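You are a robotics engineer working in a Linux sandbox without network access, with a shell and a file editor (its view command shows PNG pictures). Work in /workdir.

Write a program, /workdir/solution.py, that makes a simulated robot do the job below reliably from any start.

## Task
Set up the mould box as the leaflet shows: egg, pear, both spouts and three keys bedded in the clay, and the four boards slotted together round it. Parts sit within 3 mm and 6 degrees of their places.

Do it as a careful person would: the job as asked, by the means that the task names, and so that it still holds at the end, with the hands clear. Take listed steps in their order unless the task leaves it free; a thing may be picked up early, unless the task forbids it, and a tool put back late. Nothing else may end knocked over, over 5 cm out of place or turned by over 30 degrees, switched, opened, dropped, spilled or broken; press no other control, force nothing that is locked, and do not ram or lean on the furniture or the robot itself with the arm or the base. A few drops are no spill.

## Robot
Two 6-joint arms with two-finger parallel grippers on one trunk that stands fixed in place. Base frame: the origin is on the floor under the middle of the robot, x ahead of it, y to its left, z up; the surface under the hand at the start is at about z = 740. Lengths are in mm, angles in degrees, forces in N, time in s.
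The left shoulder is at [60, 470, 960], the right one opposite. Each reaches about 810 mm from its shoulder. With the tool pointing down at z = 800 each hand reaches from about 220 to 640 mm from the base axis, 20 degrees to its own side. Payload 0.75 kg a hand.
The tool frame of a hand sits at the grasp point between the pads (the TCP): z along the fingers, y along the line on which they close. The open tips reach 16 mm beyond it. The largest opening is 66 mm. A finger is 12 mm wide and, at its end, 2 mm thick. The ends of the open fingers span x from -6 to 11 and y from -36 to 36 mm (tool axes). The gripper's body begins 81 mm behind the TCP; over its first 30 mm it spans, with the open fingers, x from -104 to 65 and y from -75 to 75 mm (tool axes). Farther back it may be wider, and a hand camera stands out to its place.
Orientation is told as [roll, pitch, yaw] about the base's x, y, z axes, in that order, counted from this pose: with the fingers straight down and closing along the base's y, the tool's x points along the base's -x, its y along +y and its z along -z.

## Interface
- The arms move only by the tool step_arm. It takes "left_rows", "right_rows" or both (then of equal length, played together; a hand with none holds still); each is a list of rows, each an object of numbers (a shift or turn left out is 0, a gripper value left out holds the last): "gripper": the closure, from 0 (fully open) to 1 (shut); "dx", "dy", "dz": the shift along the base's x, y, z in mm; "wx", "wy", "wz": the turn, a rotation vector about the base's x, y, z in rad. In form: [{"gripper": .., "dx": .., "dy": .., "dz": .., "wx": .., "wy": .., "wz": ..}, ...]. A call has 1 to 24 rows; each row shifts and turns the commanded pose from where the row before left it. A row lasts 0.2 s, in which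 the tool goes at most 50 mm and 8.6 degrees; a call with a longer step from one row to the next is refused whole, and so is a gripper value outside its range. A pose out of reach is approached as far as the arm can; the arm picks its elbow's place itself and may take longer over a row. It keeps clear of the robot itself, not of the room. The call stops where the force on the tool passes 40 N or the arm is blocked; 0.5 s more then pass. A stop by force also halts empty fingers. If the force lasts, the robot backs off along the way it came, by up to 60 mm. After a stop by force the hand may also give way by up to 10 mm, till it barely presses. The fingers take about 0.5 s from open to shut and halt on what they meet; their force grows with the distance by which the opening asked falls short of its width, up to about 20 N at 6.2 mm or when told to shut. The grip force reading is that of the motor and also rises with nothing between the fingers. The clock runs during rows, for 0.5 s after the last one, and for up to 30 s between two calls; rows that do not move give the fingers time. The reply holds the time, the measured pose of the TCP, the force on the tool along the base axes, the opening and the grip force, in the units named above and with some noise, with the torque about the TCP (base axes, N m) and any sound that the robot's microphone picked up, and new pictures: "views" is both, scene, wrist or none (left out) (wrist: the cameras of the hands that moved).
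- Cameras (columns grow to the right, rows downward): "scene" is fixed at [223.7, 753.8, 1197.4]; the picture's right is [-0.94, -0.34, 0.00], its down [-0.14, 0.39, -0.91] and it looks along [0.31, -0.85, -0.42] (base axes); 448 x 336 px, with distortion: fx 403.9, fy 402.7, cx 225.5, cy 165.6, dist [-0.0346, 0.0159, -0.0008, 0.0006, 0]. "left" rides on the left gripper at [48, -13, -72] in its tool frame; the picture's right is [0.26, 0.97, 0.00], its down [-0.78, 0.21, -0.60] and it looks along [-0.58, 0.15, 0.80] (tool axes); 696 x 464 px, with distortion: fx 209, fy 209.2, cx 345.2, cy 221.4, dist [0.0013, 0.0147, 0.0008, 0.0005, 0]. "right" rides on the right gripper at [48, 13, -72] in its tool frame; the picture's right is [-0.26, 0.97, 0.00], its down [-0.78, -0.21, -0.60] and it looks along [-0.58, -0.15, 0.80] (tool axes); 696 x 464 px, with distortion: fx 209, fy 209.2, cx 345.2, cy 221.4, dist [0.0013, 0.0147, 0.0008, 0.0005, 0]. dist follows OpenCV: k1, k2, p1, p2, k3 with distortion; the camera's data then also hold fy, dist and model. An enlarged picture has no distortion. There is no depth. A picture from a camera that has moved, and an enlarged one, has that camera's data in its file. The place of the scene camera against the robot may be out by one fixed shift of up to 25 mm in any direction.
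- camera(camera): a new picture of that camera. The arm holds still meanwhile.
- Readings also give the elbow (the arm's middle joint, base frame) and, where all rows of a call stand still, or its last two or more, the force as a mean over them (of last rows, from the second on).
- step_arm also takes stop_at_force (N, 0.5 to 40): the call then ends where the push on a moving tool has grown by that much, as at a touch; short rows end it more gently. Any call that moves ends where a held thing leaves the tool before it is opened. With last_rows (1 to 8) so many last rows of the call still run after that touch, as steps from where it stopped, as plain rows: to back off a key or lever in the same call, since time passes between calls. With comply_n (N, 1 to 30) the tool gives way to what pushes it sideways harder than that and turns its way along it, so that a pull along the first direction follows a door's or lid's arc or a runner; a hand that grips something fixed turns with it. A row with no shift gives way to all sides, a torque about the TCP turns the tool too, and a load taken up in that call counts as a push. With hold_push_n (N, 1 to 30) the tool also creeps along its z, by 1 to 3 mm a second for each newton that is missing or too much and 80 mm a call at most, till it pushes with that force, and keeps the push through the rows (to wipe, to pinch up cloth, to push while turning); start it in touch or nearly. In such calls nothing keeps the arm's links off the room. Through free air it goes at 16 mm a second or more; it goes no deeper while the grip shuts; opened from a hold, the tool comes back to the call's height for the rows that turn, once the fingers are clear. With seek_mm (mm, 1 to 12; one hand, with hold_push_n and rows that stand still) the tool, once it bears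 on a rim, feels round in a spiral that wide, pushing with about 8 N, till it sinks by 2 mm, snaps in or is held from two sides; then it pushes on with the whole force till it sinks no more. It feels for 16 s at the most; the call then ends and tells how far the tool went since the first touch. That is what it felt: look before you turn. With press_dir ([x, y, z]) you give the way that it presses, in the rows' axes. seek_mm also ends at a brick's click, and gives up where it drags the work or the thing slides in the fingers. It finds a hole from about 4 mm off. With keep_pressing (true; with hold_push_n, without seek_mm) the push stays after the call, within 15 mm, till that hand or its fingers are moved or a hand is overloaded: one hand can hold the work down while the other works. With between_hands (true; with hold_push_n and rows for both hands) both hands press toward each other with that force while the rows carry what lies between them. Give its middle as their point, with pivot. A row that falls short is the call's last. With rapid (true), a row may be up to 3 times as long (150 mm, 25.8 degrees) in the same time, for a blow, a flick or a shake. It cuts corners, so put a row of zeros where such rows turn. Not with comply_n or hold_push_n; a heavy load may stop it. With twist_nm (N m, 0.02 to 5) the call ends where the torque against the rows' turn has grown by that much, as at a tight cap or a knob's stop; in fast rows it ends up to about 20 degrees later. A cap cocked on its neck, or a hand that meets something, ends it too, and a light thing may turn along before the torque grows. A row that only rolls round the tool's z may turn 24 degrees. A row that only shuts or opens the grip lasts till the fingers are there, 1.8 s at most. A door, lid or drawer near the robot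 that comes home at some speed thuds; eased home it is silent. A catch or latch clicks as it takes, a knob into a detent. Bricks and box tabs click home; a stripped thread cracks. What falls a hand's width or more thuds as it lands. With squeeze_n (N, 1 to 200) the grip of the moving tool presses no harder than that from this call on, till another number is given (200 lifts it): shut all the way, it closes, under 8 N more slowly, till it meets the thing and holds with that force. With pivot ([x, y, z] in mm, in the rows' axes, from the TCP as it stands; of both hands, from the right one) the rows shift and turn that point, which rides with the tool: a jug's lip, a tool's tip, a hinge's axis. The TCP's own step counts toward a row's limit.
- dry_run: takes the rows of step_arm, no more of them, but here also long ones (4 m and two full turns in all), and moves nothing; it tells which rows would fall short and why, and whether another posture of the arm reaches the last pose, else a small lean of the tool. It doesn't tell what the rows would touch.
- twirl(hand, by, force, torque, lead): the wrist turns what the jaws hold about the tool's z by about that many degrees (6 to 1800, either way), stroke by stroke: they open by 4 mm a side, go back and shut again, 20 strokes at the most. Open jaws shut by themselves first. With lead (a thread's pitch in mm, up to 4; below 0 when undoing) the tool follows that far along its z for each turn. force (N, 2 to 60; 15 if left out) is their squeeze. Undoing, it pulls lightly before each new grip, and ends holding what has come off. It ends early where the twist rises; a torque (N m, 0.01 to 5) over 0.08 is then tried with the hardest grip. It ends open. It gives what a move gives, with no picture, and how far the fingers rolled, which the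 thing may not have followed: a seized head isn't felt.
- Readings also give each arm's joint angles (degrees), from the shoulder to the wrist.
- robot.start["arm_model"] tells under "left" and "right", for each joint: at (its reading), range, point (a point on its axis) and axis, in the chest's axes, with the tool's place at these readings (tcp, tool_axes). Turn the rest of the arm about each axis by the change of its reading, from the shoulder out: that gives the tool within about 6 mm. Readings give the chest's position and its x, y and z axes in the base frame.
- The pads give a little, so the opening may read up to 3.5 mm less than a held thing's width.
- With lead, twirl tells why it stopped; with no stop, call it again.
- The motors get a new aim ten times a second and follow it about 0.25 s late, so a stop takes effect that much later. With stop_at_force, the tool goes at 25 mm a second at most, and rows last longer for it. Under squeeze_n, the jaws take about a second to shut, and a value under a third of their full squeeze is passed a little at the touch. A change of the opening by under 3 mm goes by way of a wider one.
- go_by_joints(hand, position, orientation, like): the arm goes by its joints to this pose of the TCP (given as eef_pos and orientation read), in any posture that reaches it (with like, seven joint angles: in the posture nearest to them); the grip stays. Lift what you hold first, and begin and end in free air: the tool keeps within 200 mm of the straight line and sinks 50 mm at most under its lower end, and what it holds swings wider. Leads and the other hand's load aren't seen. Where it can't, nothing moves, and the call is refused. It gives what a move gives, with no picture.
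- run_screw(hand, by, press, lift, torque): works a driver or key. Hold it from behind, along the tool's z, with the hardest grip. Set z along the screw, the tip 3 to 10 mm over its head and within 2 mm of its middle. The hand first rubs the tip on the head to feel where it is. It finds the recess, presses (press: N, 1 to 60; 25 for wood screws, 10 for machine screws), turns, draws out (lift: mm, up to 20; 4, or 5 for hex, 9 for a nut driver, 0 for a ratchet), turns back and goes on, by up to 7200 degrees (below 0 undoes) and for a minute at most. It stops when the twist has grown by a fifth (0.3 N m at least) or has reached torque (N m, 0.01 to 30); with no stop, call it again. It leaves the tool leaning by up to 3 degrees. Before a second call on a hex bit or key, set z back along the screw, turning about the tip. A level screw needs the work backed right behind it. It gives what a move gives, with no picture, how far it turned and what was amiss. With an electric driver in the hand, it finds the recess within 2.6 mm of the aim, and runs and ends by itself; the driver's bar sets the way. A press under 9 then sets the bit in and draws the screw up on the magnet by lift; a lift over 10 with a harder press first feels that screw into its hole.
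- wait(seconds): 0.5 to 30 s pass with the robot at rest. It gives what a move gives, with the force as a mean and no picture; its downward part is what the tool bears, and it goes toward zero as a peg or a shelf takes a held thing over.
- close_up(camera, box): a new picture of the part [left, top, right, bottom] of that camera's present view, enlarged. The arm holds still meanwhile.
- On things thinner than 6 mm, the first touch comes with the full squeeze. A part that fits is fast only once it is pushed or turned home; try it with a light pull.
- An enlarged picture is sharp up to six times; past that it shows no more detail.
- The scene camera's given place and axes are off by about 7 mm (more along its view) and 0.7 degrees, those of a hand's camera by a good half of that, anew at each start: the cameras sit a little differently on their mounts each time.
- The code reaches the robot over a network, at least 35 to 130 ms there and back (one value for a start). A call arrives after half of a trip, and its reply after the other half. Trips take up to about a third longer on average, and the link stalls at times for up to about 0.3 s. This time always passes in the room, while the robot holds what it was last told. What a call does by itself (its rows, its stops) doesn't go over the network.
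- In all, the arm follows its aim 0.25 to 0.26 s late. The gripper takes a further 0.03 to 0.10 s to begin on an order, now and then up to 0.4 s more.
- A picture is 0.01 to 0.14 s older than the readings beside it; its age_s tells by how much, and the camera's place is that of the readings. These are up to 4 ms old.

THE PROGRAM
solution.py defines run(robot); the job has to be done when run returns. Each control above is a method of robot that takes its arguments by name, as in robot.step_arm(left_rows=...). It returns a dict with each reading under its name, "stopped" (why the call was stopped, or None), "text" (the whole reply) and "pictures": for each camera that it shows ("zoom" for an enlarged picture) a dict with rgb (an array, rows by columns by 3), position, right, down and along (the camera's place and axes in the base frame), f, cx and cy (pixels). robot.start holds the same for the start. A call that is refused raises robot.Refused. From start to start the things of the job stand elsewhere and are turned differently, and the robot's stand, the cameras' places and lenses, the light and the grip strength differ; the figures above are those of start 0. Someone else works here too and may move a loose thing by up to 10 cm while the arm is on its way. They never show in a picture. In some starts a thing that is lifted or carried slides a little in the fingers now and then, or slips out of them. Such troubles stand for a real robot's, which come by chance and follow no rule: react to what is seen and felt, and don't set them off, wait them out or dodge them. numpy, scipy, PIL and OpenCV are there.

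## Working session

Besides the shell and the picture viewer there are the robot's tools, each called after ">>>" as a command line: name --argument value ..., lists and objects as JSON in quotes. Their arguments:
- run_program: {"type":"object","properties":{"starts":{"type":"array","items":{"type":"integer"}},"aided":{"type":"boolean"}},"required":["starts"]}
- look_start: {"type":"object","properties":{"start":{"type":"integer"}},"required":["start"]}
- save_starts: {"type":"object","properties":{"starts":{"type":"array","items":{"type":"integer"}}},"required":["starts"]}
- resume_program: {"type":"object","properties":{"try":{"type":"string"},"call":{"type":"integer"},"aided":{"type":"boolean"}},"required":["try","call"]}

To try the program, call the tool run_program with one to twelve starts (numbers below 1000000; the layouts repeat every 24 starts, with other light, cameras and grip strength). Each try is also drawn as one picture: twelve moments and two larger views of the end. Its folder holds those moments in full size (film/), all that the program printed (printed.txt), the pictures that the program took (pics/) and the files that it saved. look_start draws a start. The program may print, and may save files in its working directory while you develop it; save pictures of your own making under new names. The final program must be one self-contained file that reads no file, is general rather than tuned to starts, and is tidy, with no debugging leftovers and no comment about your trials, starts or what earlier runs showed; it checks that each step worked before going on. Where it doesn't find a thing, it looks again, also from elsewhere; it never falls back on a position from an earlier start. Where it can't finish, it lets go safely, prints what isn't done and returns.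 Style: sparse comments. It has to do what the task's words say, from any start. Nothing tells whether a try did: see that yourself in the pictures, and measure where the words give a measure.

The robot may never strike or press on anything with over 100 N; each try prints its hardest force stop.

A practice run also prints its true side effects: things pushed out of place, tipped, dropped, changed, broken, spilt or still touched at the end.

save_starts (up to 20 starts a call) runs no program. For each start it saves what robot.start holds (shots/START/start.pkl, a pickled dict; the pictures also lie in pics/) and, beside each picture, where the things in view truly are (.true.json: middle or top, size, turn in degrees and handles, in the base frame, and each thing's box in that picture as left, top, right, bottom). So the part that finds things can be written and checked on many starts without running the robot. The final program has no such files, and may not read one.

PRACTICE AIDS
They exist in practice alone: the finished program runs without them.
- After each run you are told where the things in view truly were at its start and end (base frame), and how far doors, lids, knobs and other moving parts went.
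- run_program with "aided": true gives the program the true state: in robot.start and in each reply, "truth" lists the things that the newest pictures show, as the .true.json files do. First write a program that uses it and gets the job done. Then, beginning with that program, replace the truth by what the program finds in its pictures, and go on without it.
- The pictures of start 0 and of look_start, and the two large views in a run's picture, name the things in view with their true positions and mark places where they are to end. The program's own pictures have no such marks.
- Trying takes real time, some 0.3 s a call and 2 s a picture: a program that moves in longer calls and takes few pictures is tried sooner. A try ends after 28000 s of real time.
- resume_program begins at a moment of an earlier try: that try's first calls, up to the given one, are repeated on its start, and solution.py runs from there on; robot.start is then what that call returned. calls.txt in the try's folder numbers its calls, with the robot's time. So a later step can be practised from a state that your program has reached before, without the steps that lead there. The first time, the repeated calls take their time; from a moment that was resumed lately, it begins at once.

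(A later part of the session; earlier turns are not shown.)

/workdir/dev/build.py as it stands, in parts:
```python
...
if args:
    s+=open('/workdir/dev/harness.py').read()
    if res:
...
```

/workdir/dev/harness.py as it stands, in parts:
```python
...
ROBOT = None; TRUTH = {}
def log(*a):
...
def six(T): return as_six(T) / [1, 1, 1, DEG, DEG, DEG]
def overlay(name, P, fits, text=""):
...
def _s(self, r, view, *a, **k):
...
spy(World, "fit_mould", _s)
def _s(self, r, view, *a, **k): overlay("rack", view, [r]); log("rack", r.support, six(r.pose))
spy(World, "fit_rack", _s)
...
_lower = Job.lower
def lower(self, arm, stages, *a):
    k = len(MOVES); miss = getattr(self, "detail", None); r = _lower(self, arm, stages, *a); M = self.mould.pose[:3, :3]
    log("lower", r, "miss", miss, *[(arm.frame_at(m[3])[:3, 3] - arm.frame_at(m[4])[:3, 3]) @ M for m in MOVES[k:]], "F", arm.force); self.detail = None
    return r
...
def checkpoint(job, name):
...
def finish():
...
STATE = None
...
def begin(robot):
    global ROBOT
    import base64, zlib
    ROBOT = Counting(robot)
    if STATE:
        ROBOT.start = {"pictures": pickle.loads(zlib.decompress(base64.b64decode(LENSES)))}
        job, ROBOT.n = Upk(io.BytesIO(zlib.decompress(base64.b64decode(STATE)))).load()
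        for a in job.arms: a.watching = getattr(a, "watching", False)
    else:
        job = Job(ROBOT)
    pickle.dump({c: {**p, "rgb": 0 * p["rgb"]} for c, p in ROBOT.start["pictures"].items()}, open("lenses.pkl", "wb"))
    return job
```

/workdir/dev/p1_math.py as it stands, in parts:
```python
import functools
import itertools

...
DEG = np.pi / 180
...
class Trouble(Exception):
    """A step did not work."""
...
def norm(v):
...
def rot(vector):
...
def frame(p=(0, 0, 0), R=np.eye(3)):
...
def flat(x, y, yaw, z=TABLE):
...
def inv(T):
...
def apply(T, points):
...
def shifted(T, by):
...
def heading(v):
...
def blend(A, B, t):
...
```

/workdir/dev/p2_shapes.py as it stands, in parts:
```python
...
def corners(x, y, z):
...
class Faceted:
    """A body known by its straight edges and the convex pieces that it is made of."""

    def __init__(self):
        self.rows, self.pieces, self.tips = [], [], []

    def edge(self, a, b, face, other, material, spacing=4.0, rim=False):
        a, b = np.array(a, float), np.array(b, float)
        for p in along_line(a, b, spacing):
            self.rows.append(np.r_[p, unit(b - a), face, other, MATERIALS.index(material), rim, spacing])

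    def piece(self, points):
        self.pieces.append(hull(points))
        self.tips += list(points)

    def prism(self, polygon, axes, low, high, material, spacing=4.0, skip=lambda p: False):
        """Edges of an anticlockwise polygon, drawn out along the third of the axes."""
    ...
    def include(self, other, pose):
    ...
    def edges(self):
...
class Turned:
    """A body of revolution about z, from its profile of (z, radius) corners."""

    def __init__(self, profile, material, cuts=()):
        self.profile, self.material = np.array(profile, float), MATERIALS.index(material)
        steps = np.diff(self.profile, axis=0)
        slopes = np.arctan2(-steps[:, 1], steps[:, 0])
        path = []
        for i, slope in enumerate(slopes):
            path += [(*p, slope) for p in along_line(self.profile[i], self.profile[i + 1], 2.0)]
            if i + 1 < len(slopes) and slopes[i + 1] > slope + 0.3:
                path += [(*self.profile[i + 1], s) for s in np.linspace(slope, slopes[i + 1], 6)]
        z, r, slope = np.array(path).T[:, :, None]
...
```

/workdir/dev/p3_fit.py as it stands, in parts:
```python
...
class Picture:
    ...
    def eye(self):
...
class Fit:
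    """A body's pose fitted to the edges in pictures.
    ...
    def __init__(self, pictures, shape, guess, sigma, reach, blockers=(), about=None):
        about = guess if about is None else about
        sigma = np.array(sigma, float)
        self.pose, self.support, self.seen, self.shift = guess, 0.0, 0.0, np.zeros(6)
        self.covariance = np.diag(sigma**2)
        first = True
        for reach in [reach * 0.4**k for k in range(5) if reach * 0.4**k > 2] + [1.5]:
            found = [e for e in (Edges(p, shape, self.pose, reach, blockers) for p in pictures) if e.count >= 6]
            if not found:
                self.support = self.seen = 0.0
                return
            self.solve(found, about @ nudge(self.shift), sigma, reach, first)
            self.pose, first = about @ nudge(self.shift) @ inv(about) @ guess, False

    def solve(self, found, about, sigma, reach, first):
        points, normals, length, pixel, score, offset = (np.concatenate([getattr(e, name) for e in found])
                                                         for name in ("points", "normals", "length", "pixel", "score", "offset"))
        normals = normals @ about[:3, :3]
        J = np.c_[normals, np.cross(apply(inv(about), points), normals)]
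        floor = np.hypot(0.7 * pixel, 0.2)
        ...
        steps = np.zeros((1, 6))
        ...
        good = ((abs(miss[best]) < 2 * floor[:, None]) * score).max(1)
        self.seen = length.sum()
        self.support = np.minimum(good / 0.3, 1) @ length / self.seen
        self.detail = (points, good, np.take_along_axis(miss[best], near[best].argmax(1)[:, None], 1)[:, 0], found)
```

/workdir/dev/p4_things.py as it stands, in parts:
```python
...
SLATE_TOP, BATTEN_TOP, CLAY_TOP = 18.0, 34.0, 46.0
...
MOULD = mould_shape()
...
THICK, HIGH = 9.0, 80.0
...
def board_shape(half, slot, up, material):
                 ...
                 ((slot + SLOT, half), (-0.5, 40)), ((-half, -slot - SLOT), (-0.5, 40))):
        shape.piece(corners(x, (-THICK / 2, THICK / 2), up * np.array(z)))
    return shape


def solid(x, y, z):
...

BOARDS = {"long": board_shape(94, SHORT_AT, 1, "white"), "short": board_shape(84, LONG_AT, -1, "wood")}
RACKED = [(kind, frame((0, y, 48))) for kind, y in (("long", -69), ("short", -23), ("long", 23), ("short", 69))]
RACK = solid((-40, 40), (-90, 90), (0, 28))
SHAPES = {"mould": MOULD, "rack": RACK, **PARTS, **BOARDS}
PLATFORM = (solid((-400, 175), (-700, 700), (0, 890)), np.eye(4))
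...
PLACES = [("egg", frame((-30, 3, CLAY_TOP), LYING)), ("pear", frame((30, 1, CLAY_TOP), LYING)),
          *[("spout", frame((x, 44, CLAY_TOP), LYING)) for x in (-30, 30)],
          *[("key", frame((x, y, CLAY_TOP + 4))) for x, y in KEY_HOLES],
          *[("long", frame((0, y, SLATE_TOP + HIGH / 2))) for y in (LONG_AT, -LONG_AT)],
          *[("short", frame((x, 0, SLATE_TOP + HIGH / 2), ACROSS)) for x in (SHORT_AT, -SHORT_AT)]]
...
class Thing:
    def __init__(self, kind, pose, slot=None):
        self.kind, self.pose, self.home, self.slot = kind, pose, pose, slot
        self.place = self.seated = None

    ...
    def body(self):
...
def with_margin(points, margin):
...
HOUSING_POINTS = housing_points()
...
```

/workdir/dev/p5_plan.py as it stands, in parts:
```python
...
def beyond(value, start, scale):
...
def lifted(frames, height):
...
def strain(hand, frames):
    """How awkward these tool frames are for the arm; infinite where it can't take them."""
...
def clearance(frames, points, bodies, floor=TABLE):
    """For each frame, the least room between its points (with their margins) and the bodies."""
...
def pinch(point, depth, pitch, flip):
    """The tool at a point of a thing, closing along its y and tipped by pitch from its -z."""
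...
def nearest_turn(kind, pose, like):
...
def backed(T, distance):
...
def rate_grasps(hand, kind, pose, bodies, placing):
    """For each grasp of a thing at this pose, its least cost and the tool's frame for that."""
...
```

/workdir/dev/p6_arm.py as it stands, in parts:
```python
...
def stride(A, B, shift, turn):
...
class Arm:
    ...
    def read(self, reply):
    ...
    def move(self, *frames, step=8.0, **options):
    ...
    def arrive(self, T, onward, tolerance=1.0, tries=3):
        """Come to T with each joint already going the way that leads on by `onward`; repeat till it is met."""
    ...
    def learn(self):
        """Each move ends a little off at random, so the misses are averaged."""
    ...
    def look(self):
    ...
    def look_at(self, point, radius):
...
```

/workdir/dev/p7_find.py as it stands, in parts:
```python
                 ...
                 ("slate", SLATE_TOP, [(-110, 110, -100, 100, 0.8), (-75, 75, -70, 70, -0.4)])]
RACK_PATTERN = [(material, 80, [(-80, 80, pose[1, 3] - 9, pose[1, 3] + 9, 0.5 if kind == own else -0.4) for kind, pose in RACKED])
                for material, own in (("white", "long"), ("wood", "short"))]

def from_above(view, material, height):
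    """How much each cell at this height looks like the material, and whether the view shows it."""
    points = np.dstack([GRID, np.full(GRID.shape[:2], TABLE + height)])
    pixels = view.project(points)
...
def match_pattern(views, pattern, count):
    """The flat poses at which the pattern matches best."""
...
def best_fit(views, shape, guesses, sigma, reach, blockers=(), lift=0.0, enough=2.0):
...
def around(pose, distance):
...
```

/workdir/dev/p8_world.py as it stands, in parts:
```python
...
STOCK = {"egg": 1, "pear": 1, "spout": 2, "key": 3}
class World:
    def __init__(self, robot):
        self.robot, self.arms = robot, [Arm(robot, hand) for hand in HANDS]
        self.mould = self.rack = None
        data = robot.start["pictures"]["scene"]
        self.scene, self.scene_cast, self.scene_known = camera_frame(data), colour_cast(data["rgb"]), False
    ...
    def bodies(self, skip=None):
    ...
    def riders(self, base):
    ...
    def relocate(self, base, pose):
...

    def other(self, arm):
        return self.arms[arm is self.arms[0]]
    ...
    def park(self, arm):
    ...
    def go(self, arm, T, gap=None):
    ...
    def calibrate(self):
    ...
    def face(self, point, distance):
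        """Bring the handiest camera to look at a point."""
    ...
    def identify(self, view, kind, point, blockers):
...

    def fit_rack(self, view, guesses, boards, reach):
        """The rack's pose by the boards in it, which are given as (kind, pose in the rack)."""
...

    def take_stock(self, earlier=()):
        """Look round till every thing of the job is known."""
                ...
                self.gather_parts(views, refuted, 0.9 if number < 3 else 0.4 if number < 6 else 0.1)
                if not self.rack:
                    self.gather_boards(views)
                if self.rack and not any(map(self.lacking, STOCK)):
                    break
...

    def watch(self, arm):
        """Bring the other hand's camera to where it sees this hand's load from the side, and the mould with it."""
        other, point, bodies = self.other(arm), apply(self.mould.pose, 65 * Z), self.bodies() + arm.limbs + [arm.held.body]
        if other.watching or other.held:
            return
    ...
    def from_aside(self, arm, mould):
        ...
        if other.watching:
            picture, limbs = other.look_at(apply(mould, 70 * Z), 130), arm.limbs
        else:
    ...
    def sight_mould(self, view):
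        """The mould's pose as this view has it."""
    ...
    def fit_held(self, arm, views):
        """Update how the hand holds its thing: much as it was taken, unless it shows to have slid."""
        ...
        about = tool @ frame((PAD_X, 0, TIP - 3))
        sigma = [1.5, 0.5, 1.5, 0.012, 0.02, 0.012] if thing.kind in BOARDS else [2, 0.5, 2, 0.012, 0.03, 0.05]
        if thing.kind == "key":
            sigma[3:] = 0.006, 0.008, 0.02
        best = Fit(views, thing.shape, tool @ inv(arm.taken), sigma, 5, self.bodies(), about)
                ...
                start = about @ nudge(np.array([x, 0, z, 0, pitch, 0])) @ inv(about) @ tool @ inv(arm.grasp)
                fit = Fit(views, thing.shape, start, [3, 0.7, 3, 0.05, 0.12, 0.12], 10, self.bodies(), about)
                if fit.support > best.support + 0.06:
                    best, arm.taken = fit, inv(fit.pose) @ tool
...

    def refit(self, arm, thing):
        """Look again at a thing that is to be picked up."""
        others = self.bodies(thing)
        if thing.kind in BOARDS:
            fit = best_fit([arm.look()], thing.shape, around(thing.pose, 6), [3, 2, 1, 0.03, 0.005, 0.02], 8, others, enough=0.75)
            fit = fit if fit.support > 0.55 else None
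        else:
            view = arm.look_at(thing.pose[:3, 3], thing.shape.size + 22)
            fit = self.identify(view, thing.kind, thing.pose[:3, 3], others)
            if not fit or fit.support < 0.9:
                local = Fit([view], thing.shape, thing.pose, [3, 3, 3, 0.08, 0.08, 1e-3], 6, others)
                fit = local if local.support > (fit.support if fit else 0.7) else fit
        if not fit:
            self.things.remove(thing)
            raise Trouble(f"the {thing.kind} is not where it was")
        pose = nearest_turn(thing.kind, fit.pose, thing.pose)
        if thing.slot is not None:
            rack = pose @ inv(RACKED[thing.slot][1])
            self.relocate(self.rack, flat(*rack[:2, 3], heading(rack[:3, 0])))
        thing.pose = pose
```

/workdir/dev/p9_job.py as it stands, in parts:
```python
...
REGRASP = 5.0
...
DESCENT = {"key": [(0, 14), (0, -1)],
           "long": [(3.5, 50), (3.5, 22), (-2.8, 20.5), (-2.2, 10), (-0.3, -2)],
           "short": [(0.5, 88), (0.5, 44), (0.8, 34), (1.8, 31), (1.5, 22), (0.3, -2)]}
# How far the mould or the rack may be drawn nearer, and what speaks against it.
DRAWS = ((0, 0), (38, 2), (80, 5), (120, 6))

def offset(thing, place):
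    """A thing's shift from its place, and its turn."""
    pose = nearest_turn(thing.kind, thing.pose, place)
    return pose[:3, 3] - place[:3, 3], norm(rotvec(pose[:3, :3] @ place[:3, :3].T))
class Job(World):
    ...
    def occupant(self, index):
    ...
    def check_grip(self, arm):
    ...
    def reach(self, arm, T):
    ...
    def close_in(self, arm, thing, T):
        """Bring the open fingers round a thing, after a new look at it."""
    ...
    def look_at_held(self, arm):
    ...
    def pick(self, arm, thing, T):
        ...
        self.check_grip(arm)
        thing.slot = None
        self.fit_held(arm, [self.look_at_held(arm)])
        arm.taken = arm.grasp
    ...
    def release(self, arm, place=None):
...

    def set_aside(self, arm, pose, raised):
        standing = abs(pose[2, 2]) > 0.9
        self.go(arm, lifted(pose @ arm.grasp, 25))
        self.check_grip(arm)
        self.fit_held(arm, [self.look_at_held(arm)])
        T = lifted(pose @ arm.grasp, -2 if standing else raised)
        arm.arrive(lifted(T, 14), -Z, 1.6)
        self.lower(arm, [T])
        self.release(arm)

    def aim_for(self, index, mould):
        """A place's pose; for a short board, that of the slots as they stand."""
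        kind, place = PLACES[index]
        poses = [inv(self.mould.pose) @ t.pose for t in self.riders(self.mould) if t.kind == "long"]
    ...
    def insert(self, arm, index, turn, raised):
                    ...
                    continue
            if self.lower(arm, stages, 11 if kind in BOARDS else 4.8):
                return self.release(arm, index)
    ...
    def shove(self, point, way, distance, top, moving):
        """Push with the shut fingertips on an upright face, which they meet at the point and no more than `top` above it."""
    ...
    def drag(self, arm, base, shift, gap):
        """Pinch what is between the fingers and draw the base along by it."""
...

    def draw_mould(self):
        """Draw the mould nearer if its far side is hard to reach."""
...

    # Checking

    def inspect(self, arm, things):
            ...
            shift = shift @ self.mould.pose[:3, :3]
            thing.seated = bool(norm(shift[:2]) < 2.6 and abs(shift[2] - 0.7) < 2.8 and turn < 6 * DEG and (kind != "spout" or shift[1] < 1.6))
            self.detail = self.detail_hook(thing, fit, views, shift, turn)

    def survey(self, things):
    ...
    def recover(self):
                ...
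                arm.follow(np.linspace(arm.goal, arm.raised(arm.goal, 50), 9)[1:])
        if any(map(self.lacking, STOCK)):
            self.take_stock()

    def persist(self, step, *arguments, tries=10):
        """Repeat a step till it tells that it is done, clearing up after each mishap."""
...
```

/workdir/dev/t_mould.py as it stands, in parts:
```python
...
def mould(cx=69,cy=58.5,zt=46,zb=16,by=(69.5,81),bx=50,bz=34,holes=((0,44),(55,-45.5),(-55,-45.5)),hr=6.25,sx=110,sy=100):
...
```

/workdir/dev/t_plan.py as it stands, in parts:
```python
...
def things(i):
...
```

View /workdir/v/a.png

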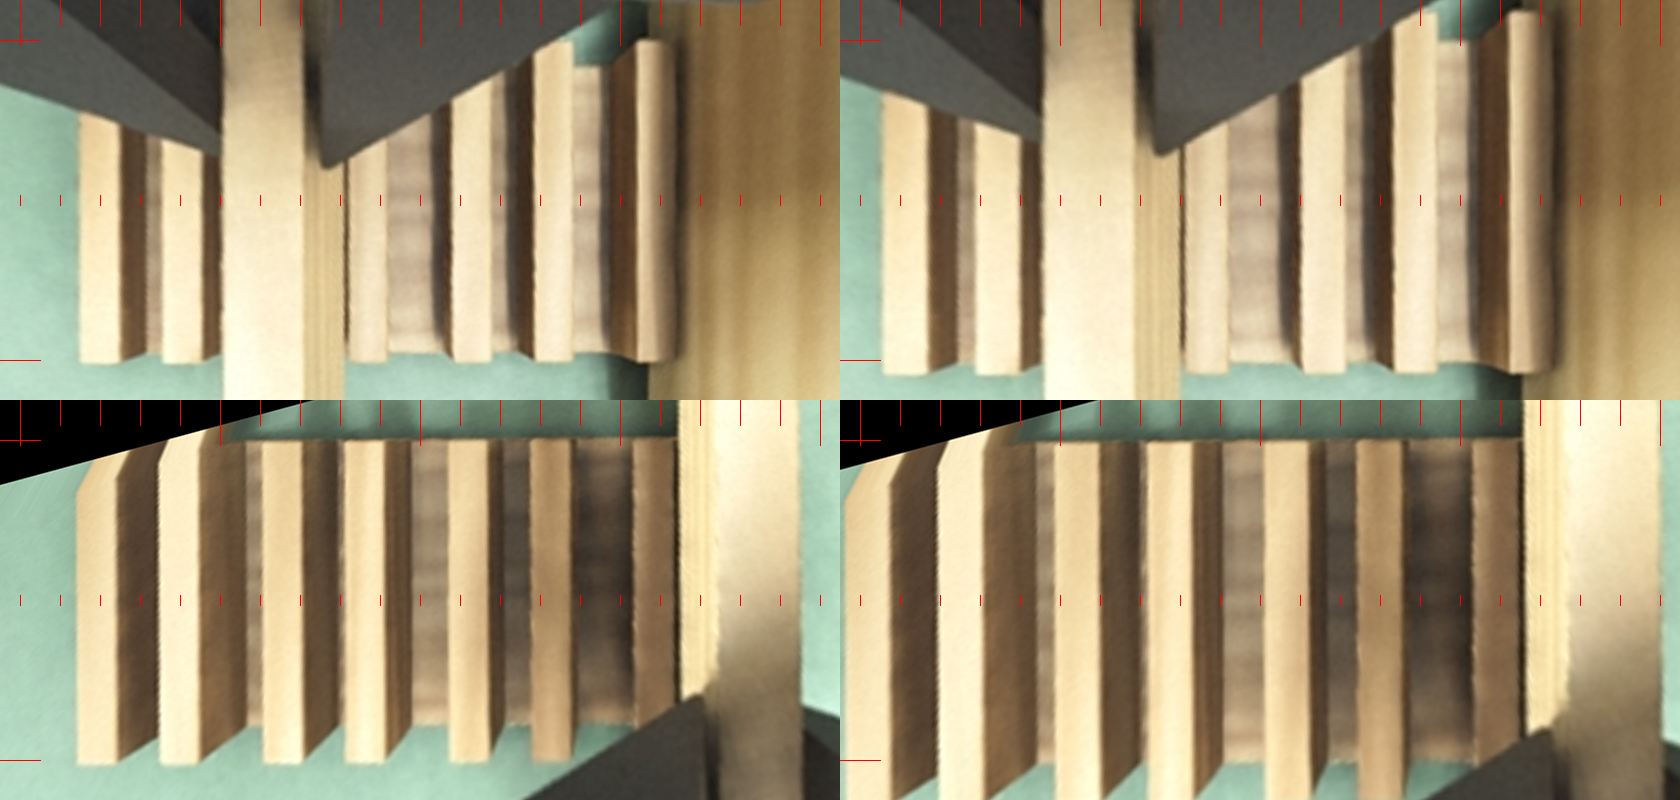

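```bash
cd /workdir/dev; cat > ed.py <<'E'
def sub(f,a,b,n=1):
    s=open(f).read(); assert s.count(a)>=1,(f,a); assert n==0 or s.count(a)==n,(f,a,s.count(a)); open(f,'w').write(s.replace(a,b))
def between(f,a,b,new):
    s=open(f).read(); i=s.index(a); j=s.index(b,i+1) if b else len(s); open(f,'w').write(s[:i]+new+s[j:])
E
python3 - <<'E'
from ed import *
sub('p4_things.py','''RACK = solid((-40, 40), (-90, 90), (0, 28))
''','''RACK = rack_shape()
''')
sub('p4_things.py','''BOARDS = {"long"''','''def rack_shape():
    shape = solid((-40, 40), (-90, 90), (0, 8)).include(solid((-40, 40), (-84.3, 84.3), (8, 28)), np.eye(4))
    ribs = [pose[1, 3] + side * 10.3 for _, pose in RACKED[::-1] for side in (1, -1)]
    comb = [(y + dy, z) for y in ribs for dy, z in ((5, 8), (5, 28), (-5, 28), (-5, 8))]
    shape.prism([(-90, 0), (90, 0), (90, 8), *comb, (-90, 8)], (Y, Z, X), -40, 40, "wood")
    shape.rows = [row for row in shape.rows if abs(row[0]) > 39.9 or abs(row[1]) > 84]
    return shape


BOARDS = {"long"''')
# lengthwise weight in the support
sub('p3_fit.py','''        self.seen = length.sum()
        self.support = np.minimum(good / 0.3, 1) @ length / self.seen
''','''        self.seen = length.sum()
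        self.support = np.average(np.minimum(good / 0.3, 1), weights=length * (1 + (normals @ (self.stress @ about[:3, :3]))**2))
''')
sub('p3_fit.py','''        self.covariance = np.diag(sigma**2)
''','''        self.covariance, self.stress = np.diag(sigma**2), guess[:3, :3] @ shape.stress
''')
sub('p2_shapes.py','''    """A body known by its straight edges and the convex pieces that it is made of."""
''','''    """A body known by its straight edges and the convex pieces that it is made of.

    Edges that face along `stress` count for more when a fit is judged."""

    stress = np.zeros(3)
''')
sub('p2_shapes.py','''from its profile of (z, radius) corners."""
''','''from its profile of (z, radius) corners."""

    stress = np.zeros(3)
''')
sub('p4_things.py','''        shape.piece(corners(x, (-THICK / 2, THICK / 2), up * np.array(z)))
''','''        shape.piece(corners(x, (-THICK / 2, THICK / 2), up * np.array(z)))
    shape.stress = 1.7 * X
''')
between('p7_find.py','RACK_PATTERN =','\n\ndef from_above','''

def rack_pattern(slots):
    boards = [(material, 80, [(-80, 80, pose[1, 3] - 9, pose[1, 3] + 9, 2 / (len(slots) + 1) * (1 if kind == own else -0.8))
                              for kind, pose in (RACKED[slot] for slot in slots)])
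              for material, own in (("white", "long"), ("wood", "short")) if slots]
    return boards + [("wood", 20, [(-40, 40, -88, 88, 0.7), (-60, 60, -115, 115, -0.6)])]
''')
between('p8_world.py','    def fit_rack','    def take_stock','''    def fit_rack(self, view, guesses):
        """The rack with the boards that should be in it; it looks much the same one slot along, so that is tried too."""
        shape = Faceted().include(RACK, np.eye(4))
        for kind, pose in (RACKED[slot] for slot in self.filled):
            shape.include(BOARDS[kind], pose)
        others = [t.body for t in (self.mould, *self.things) if t.slot is None]
        fit = best_fit([view], shape, [near for pose in guesses for near in around(pose, 14)], [10, 10, 3, 0.01, 0.01, 0.07], 20, others, 70)
        for _ in range(2):
            rivals = [best_fit([view], shape, [fit.pose @ flat(0, y, turn, 0)], [3, 3, 2, 0.01, 0.01, 0.02], 6, others, 70)
                      for y in (-46, 0, 46) for turn in (0, np.pi)]
            fit = max([fit] + rivals, key=lambda fit: fit.seen * (fit.support - 0.4))
        return fit

    def sight_rack(self, guess):
        """Look at the rack from above; true if it is about there."""
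        for _ in range(2):
            view = self.face(apply(guess, 50 * Z), 320).look()
            fit = self.fit_rack(view, [guess] + match_pattern([view], rack_pattern(self.filled), 2))
            guess, moved = flat(*fit.pose[:2, 3], heading(fit.pose[:3, 0])), norm(fit.pose[:2, 3] - guess[:2, 3])
            if moved < 35 or fit.support < 0.4:
                break
        if fit.support < 0.5 or fit.seen < 400:
            return False
        self.rack = Thing("rack", guess)
        self.rack_home = guess if self.rack_home is None else self.rack_home
        self.things = [t for t in self.things if t.slot is None] + [Thing(RACKED[s][0], guess @ RACKED[s][1], s) for s in self.filled]
        return True

    def gather_boards(self, views):
        return self.rack or any(map(self.sight_rack, match_pattern(views, rack_pattern(self.filled), 2)))

''')
sub('p8_world.py','''                if not self.rack:
                    self.gather_boards(views)
''','''                self.gather_boards(views)
''')
sub('p8_world.py','''        self.mould = self.rack = None
''','''        self.mould, self.rack, self.rack_home, self.filled = None, None, None, [0, 1, 2, 3]
''')
between('p8_world.py','    def refit',None,'''    def refit(self, arm, thing):
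        """Look again at a thing that is to be picked up."""
        others = self.bodies(thing)
        if thing.kind in BOARDS:
            guesses = around(thing.pose, 6) + around(thing.pose, 14)[1:]
            fit = best_fit([arm.look()], thing.shape, guesses, [3, 2, 0.5, 0.02, 0.005, 0.02], 8, others, enough=0.75)
            fit = fit if fit.support > 0.5 else None
        else:
            view = arm.look_at(thing.pose[:3, 3], thing.shape.size + 22)
            fit = self.identify(view, thing.kind, thing.pose[:3, 3], others)
            if not fit or fit.support < 0.9:
                local = Fit([view], thing.shape, thing.pose, [3, 3, 3, 0.08, 0.08, 1e-3], 6, others)
                fit = local if local.support > (fit.support if fit else 0.7) else fit
        if not fit:
            self.forget(thing)
            raise Trouble(f"the {thing.kind} is not where it was")
        pose = nearest_turn(thing.kind, fit.pose, thing.pose)
        if thing.slot is not None:
            rack = pose @ inv(RACKED[thing.slot][1])
            self.relocate(self.rack, flat(*rack[:2, 3], heading(rack[:3, 0])))
        thing.pose = pose
        self.detail = log("refit support", fit.support, fit.seen)
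''')
sub('p8_world.py','''    def other(self, arm):''','''    def forget(self, thing):
        """Drop a thing that is no longer where it was seen; with a board in the rack, the whole rack."""
        if thing.slot is not None:
            self.rack = None
        self.things = [t for t in self.things if t is not thing and (self.rack or t.slot is None)]

    def other(self, arm):''')
sub('p8_world.py','''        other, point, bodies = self.other(arm), apply(self.mould.pose, 65 * Z), self.bodies() + arm.limbs + [arm.held.body]
''','''        other, point, bodies = self.other(arm), self.spectacle(arm), self.bodies() + arm.limbs + [arm.held.body]
''')
sub('p8_world.py','other.look_at(apply(mould, 70 * Z), 130)','other.look_at(self.spectacle(arm), 135)')
sub('p8_world.py','''    def watch(self, arm):''','''    def spectacle(self, arm):
        return 0.55 * apply(self.mould.pose, 30 * Z) + 0.45 * (arm.pose[:3, 3] - 30 * Z)

    def watch(self, arm):''')
sub('p8_world.py','''                fit = Fit(views, thing.shape, start, [3, 0.7, 3, 0.05, 0.12, 0.12], 10, self.bodies(), about)
''','''                fit = Fit(views, thing.shape, start, loose, 10, self.bodies(), about)
''')
sub('p8_world.py','''        sigma = [1.5, 0.5, 1.5, 0.012, 0.02, 0.012] if thing.kind in BOARDS else [2, 0.5, 2, 0.012, 0.03, 0.05]
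''','''        sigma = [1.5, 0.5, 1.5, 0.012, 0.02, 0.012] if thing.kind in BOARDS else [2, 0.5, 2, 0.012, 0.03, 0.05]
        loose = [5, 0.5, 5, 0.012, 0.1, 0.012] if thing.kind in BOARDS else [3, 0.7, 3, 0.05, 0.12, 0.12]
''')
sub('p4_things.py','self.kind, self.pose, self.home, self.slot = kind, pose, pose, slot','self.kind, self.pose, self.slot = kind, pose, slot')
# job
sub('p9_job.py','''           "long": [(3.5, 50), (3.5, 22), (-2.8, 20.5), (-2.2, 10), (-0.3, -2)],
           "short": [(0.5, 88), (0.5, 44), (0.8, 34), (1.8, 31), (1.5, 22), (0.3, -2)]}''','''           "long": [(3.5, 50), (3.5, 22), (-2.8, 20.5), (-2.2, 11), (-0.3, 6), (0, 0)],
           "short": [(0.5, 88), (0.5, 44), (0.8, 34), (1.8, 31), (1.5, 22), (0.3, -1)]}''')
between('p9_job.py','# How far the mould or the rack','\n\ndef offset','''# How far the mould or the rack may be drawn nearer and how much askew, and what speaks against it.
DRAWS = [(0, 0, 0)] + [(distance, turn * DEG, cost + 2 * bool(turn)) for distance, cost in ((38, 4), (80, 9), (120, 12)) for turn in (0, -20, 20)]
''')
between('p9_job.py','    def lower','    def set_aside','''    def lower(self, arm, stages, slack=4.8, along=0 * X):
        """Go down in short steps, keeping the place true `along`; false if the thing meets something before the end."""
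        start, back = arm.target, 0 * X
        for stage in stages:
            count = int(stride(start, stage, 10, 1)) + 1
            for T in (blend(start, stage, (i + 1) / count) for i in range(count)):
                arm.move(shifted(T, back), step=2.5)
                lag = (arm.pose - T)[:3, 3]
                if lag[2] > 6.5:
                    return arm.pose[2, 3] - stages[-1][2, 3] < slack
                if T[2, 3] - stages[-1][2, 3] > 44 and lag[2] < 2.5:
                    arm.learn()
                else:
                    back = back - 0.5 * (lag @ along) * along
            start = stage
        return lag[2] < slack

''')
sub('p9_job.py','if self.lower(arm, stages, 11 if kind in BOARDS else 4.8):','if self.lower(arm, stages, 10 if kind in BOARDS else 4.8, self.mould.pose[:3, 0] * (kind == "long")):')
between('p9_job.py','    def set_aside','    def aim_for','''    def set_aside(self, arm, pose, raised):
        thing, standing = arm.held, abs(pose[2, 2]) > 0.9
        self.go(arm, lifted(pose @ arm.grasp, 25))
        self.check_grip(arm)
        with contextlib.suppress(Trouble):
            self.fit_held(arm, [self.look_at_held(arm)])
        T = lifted(pose @ arm.grasp, -2 if standing else raised)
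        arm.arrive(lifted(T, 16), -Z, 1.6)
        self.lower(arm, [T])
        self.release(arm)
        thing.pose = frame([*thing.pose[:2, 3], pose[2, 3]], pose[:3, :3])

''')
sub('p1_math.py','import functools\n','import contextlib\nimport functools\n')
sub('p9_job.py','''        thing.slot = None
''','''        self.filled, thing.slot = [slot for slot in self.filled if slot != thing.slot], None
''')
between('p9_job.py','    def draw_mould','    # Checking','''    def best_draw(self, base, way, burden):
        """The shift of the mould or the rack that eases the work most and meets least on its way."""
        moving = [base, *self.riders(base)]
        points = with_margin(np.concatenate([apply(t.pose, t.shape.edges[::4, :3]) for t in moving]), 0)
        staying = [body for body in self.bodies() if not any(body[1] is t.pose for t in moving)]
        best = np.inf, None
        for distance, turn, cost in DRAWS:
            shift = distance * rot(Z * turn) @ way
            for shape, pose in staying:
                room = clearance(np.array([frame(t * shift) for t in np.linspace(0, 1, 7)]), points, [(shape, pose)], 0)
                cost += (room.min() < min(room[0] - 2, 8)) * (4 if isinstance(shape, Turned) else 30)
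            if cost < best[0]:
                best = min(best, (cost + burden(shift), shift), key=lambda option: option[0])
            self.detail = log("draw", base.kind, distance, turn / DEG, cost, best[0])
        return best[1]

    def draw_mould(self):
        """Draw the mould nearer if its far side is hard to reach; true if it isn't."""
        def burden(shift):
            pose, taker = shifted(self.mould.pose, shift), self.arms[int(self.rack.pose[1, 3] < 0)]
            return sum(min(40, *(rate_grasps(arm.hand, kind, pose @ place, [(MOULD, pose), PLATFORM], True)[0].min()
                                 + REGRASP * (arm is not taker) for arm in self.arms)) for kind, place in PLACES if kind in BOARDS)

        side = min((X, -X, Y, -Y), key=lambda side: self.mould.pose[0, :3] @ side)
        shift = self.best_draw(self.mould, self.mould.pose[:3, :3] @ side, burden)
        if not shift.any():
            return True
        point, width = (74.5 * side + BATTEN_TOP * Z, 12) if side[1] else (59.5 * side + 10 * Y + CLAY_TOP * Z, 18)
        handle = frame(point, rot(Z * (heading(side) - np.pi / 2)))
        holds = np.array([handle @ pinch(0 * Z, 8, pitch * DEG, flip) for pitch in range(-30, 31, 10) for flip in (0, np.pi)])
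        frames = self.mould.pose @ holds
        cost = beyond(np.arccos(-frames[:, 2, 2]), 0, 25 * DEG) + 99 * (clearance(frames, HOUSING_POINTS, self.bodies()) < 0)
        costs = np.array([cost + np.max([strain(arm.hand, frame(step) @ frames) for step in (0 * Z, 60 * Z, shift)], 0) for arm in self.arms])
        if not np.isfinite(costs.min()):
            return True
        which, best = np.unravel_index(costs.argmin(), costs.shape)
        arm, goal = self.arms[which], self.mould.pose[:3, 3] + shift
        self.go(arm, backed(frames[best], 60), width + 7)
        self.reach(arm, self.sight_mould(arm.look()) @ holds[best])
        self.drag(arm, self.mould, shift, width - 4)
        self.sight_mould(arm.look())
        return norm(self.mould.pose[:3, 3] - goal) < 25

    def draw_rack(self):
        """Draw the rack nearer if a board in it is hard to reach; true if none is."""
        boards = self.riders(self.rack)

        def costs(board, shift):
            others = [(t.shape, shifted(t.pose, shift)) for t in boards if t is not board] + [PLATFORM]
            rated = [rate_grasps(arm.hand, board.kind, shifted(board.pose, shift), others, False) for arm in self.arms]
            return [np.concatenate([part[k] for part in rated]) for k in (0, 1)]

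        shift = self.best_draw(self.rack, self.rack.pose[:3, 1] * -np.sign(self.rack.pose[0, 1]),
                               lambda shift: sum(min(costs(board, shift)[0].min(), 40) for board in boards))
        if not shift.any():
            return True
        board = max(boards, key=lambda board: board.pose[:3, 3] @ shift)
        cost, frames = costs(board, 0 * X)
        cost = cost + costs(board, shift)[0] + (apply(inv(board.pose), frames[:, :3, 3])[:, 0] / 12)**2
        if not np.isfinite(cost.min()):
            return True
        arm = self.arms[2 * cost.argmin() // len(cost)]
        self.close_in(arm, board, frames[cost.argmin()])
        self.drag(arm, self.rack, shift, 0)
        self.refit(arm, board)

    def restore(self, base, home):
        """Push the mould or the rack back if it was drawn far; true once it is near where it stood."""
        back = (home - base.pose)[:3, 3]
        if norm(back) < 40:
            return True
        side = min((X, -X, Y, -Y), key=lambda side: base.pose[:3, :3] @ side @ back)
        way = -base.pose[:3, :3] @ side
        point = side * [110, 100, 0] + 8 * Z if base is self.mould else side * [40, 84.3, 0] + 15 * Z
        self.shove(apply(base.pose, point), way, back @ way - 8, 12, [base, *self.riders(base)])
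        self.relocate(base, shifted(base.pose, (back @ way - 8) * way))
        if base is self.mould:
            self.sight_mould(self.face(apply(base.pose, 40 * Z), 260).look())
        elif not self.sight_rack(base.pose):
            raise Trouble("the rack doesn't show clearly")

''')
sub('p9_job.py','''            thing.seated = bool(norm(shift[:2]) < 2.6 and abs(shift[2] - 0.7) < 2.8 and turn < 6 * DEG and (kind != "spout" or shift[1] < 1.6))
            self.detail = self.detail_hook(thing, fit, views, shift, turn)
''','''            plan = shift[:2] * ({"long": (1, 0.5), "short": (0.6, 0.8)}.get(kind, 1))
            thing.seated = bool(norm(plan) < 2.6 and abs(shift[2] - 0.7) < 2.8 and turn < 6 * DEG and (kind != "spout" or shift[1] < 1.8))
            self.detail = self.detail_hook(thing, fit, views, shift, turn)
            if thing.seated and kind in BOARDS:
                along, across, _ = shift @ place[:3, :3]
                thing.pose = self.mould.pose @ place @ frame((along, np.clip(across, -0.5, 0.5), 0))
''')
sub('p9_job.py','''                self.things.remove(thing)
                raise Trouble(f"the {kind} is not in its place")''','''                self.forget(thing)
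                raise Trouble(f"the {kind} is not in its place")''')
sub('p9_job.py','''            self.things.remove(thing)
            arm.held = None
''','''            arm.held, thing.slot = None, None
            self.forget(thing)
''')
sub('p9_job.py','''        if any(map(self.lacking, STOCK)):
''','''        if not self.rack or any(map(self.lacking, STOCK)):
''')
sub('harness.py','''        for a in job.arms: a.watching = getattr(a, "watching", False)
''','')
sub('harness.py','def _s(self, r, view, *a, **k): overlay("rack", view, [r]); log("rack", r.support, six(r.pose))','def _s(self, r, view, *a, **k): overlay("rack", view, [r]); log("rack", r.support, r.seen, six(r.pose))')
E
cat > x_all.py <<'E'


def run(robot):
    job = begin(robot); t0 = _time.process_time()
    try:
        if not STATE:
            job.take_stock(job.calibrate())
            job.mould_home = job.mould.pose
            checkpoint(job, "a")
        if not job.riders(job.mould):
            job.persist(job.draw_mould, tries=3)
        if not job.occupant(7):
            job.persist(job.complete, 7, tries=3)
            checkpoint(job, "b")
            job.persist(job.draw_rack, tries=3)
        job.persist(job.complete, 11, tries=3)
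        checkpoint(job, "z")
        job.persist(lambda: job.restore(job.rack, job.rack_home), tries=3)
        job.persist(job.restore, job.mould, job.mould_home, tries=3)
        for arm in job.arms: job.park(arm)
        print("DONE")
    except (Enough, Trouble) as e: print("gave up:", e)
    finally:
        print(ROBOT.n, ROBOT.t, ROBOT.pics, "cpu", round(_time.process_time() - t0)); finish()
E
grep -n "RACK_PATTERN\|\.home" p*.py; cd ..; python3 dev/build.py x_all
```

```text
2067 lines
```

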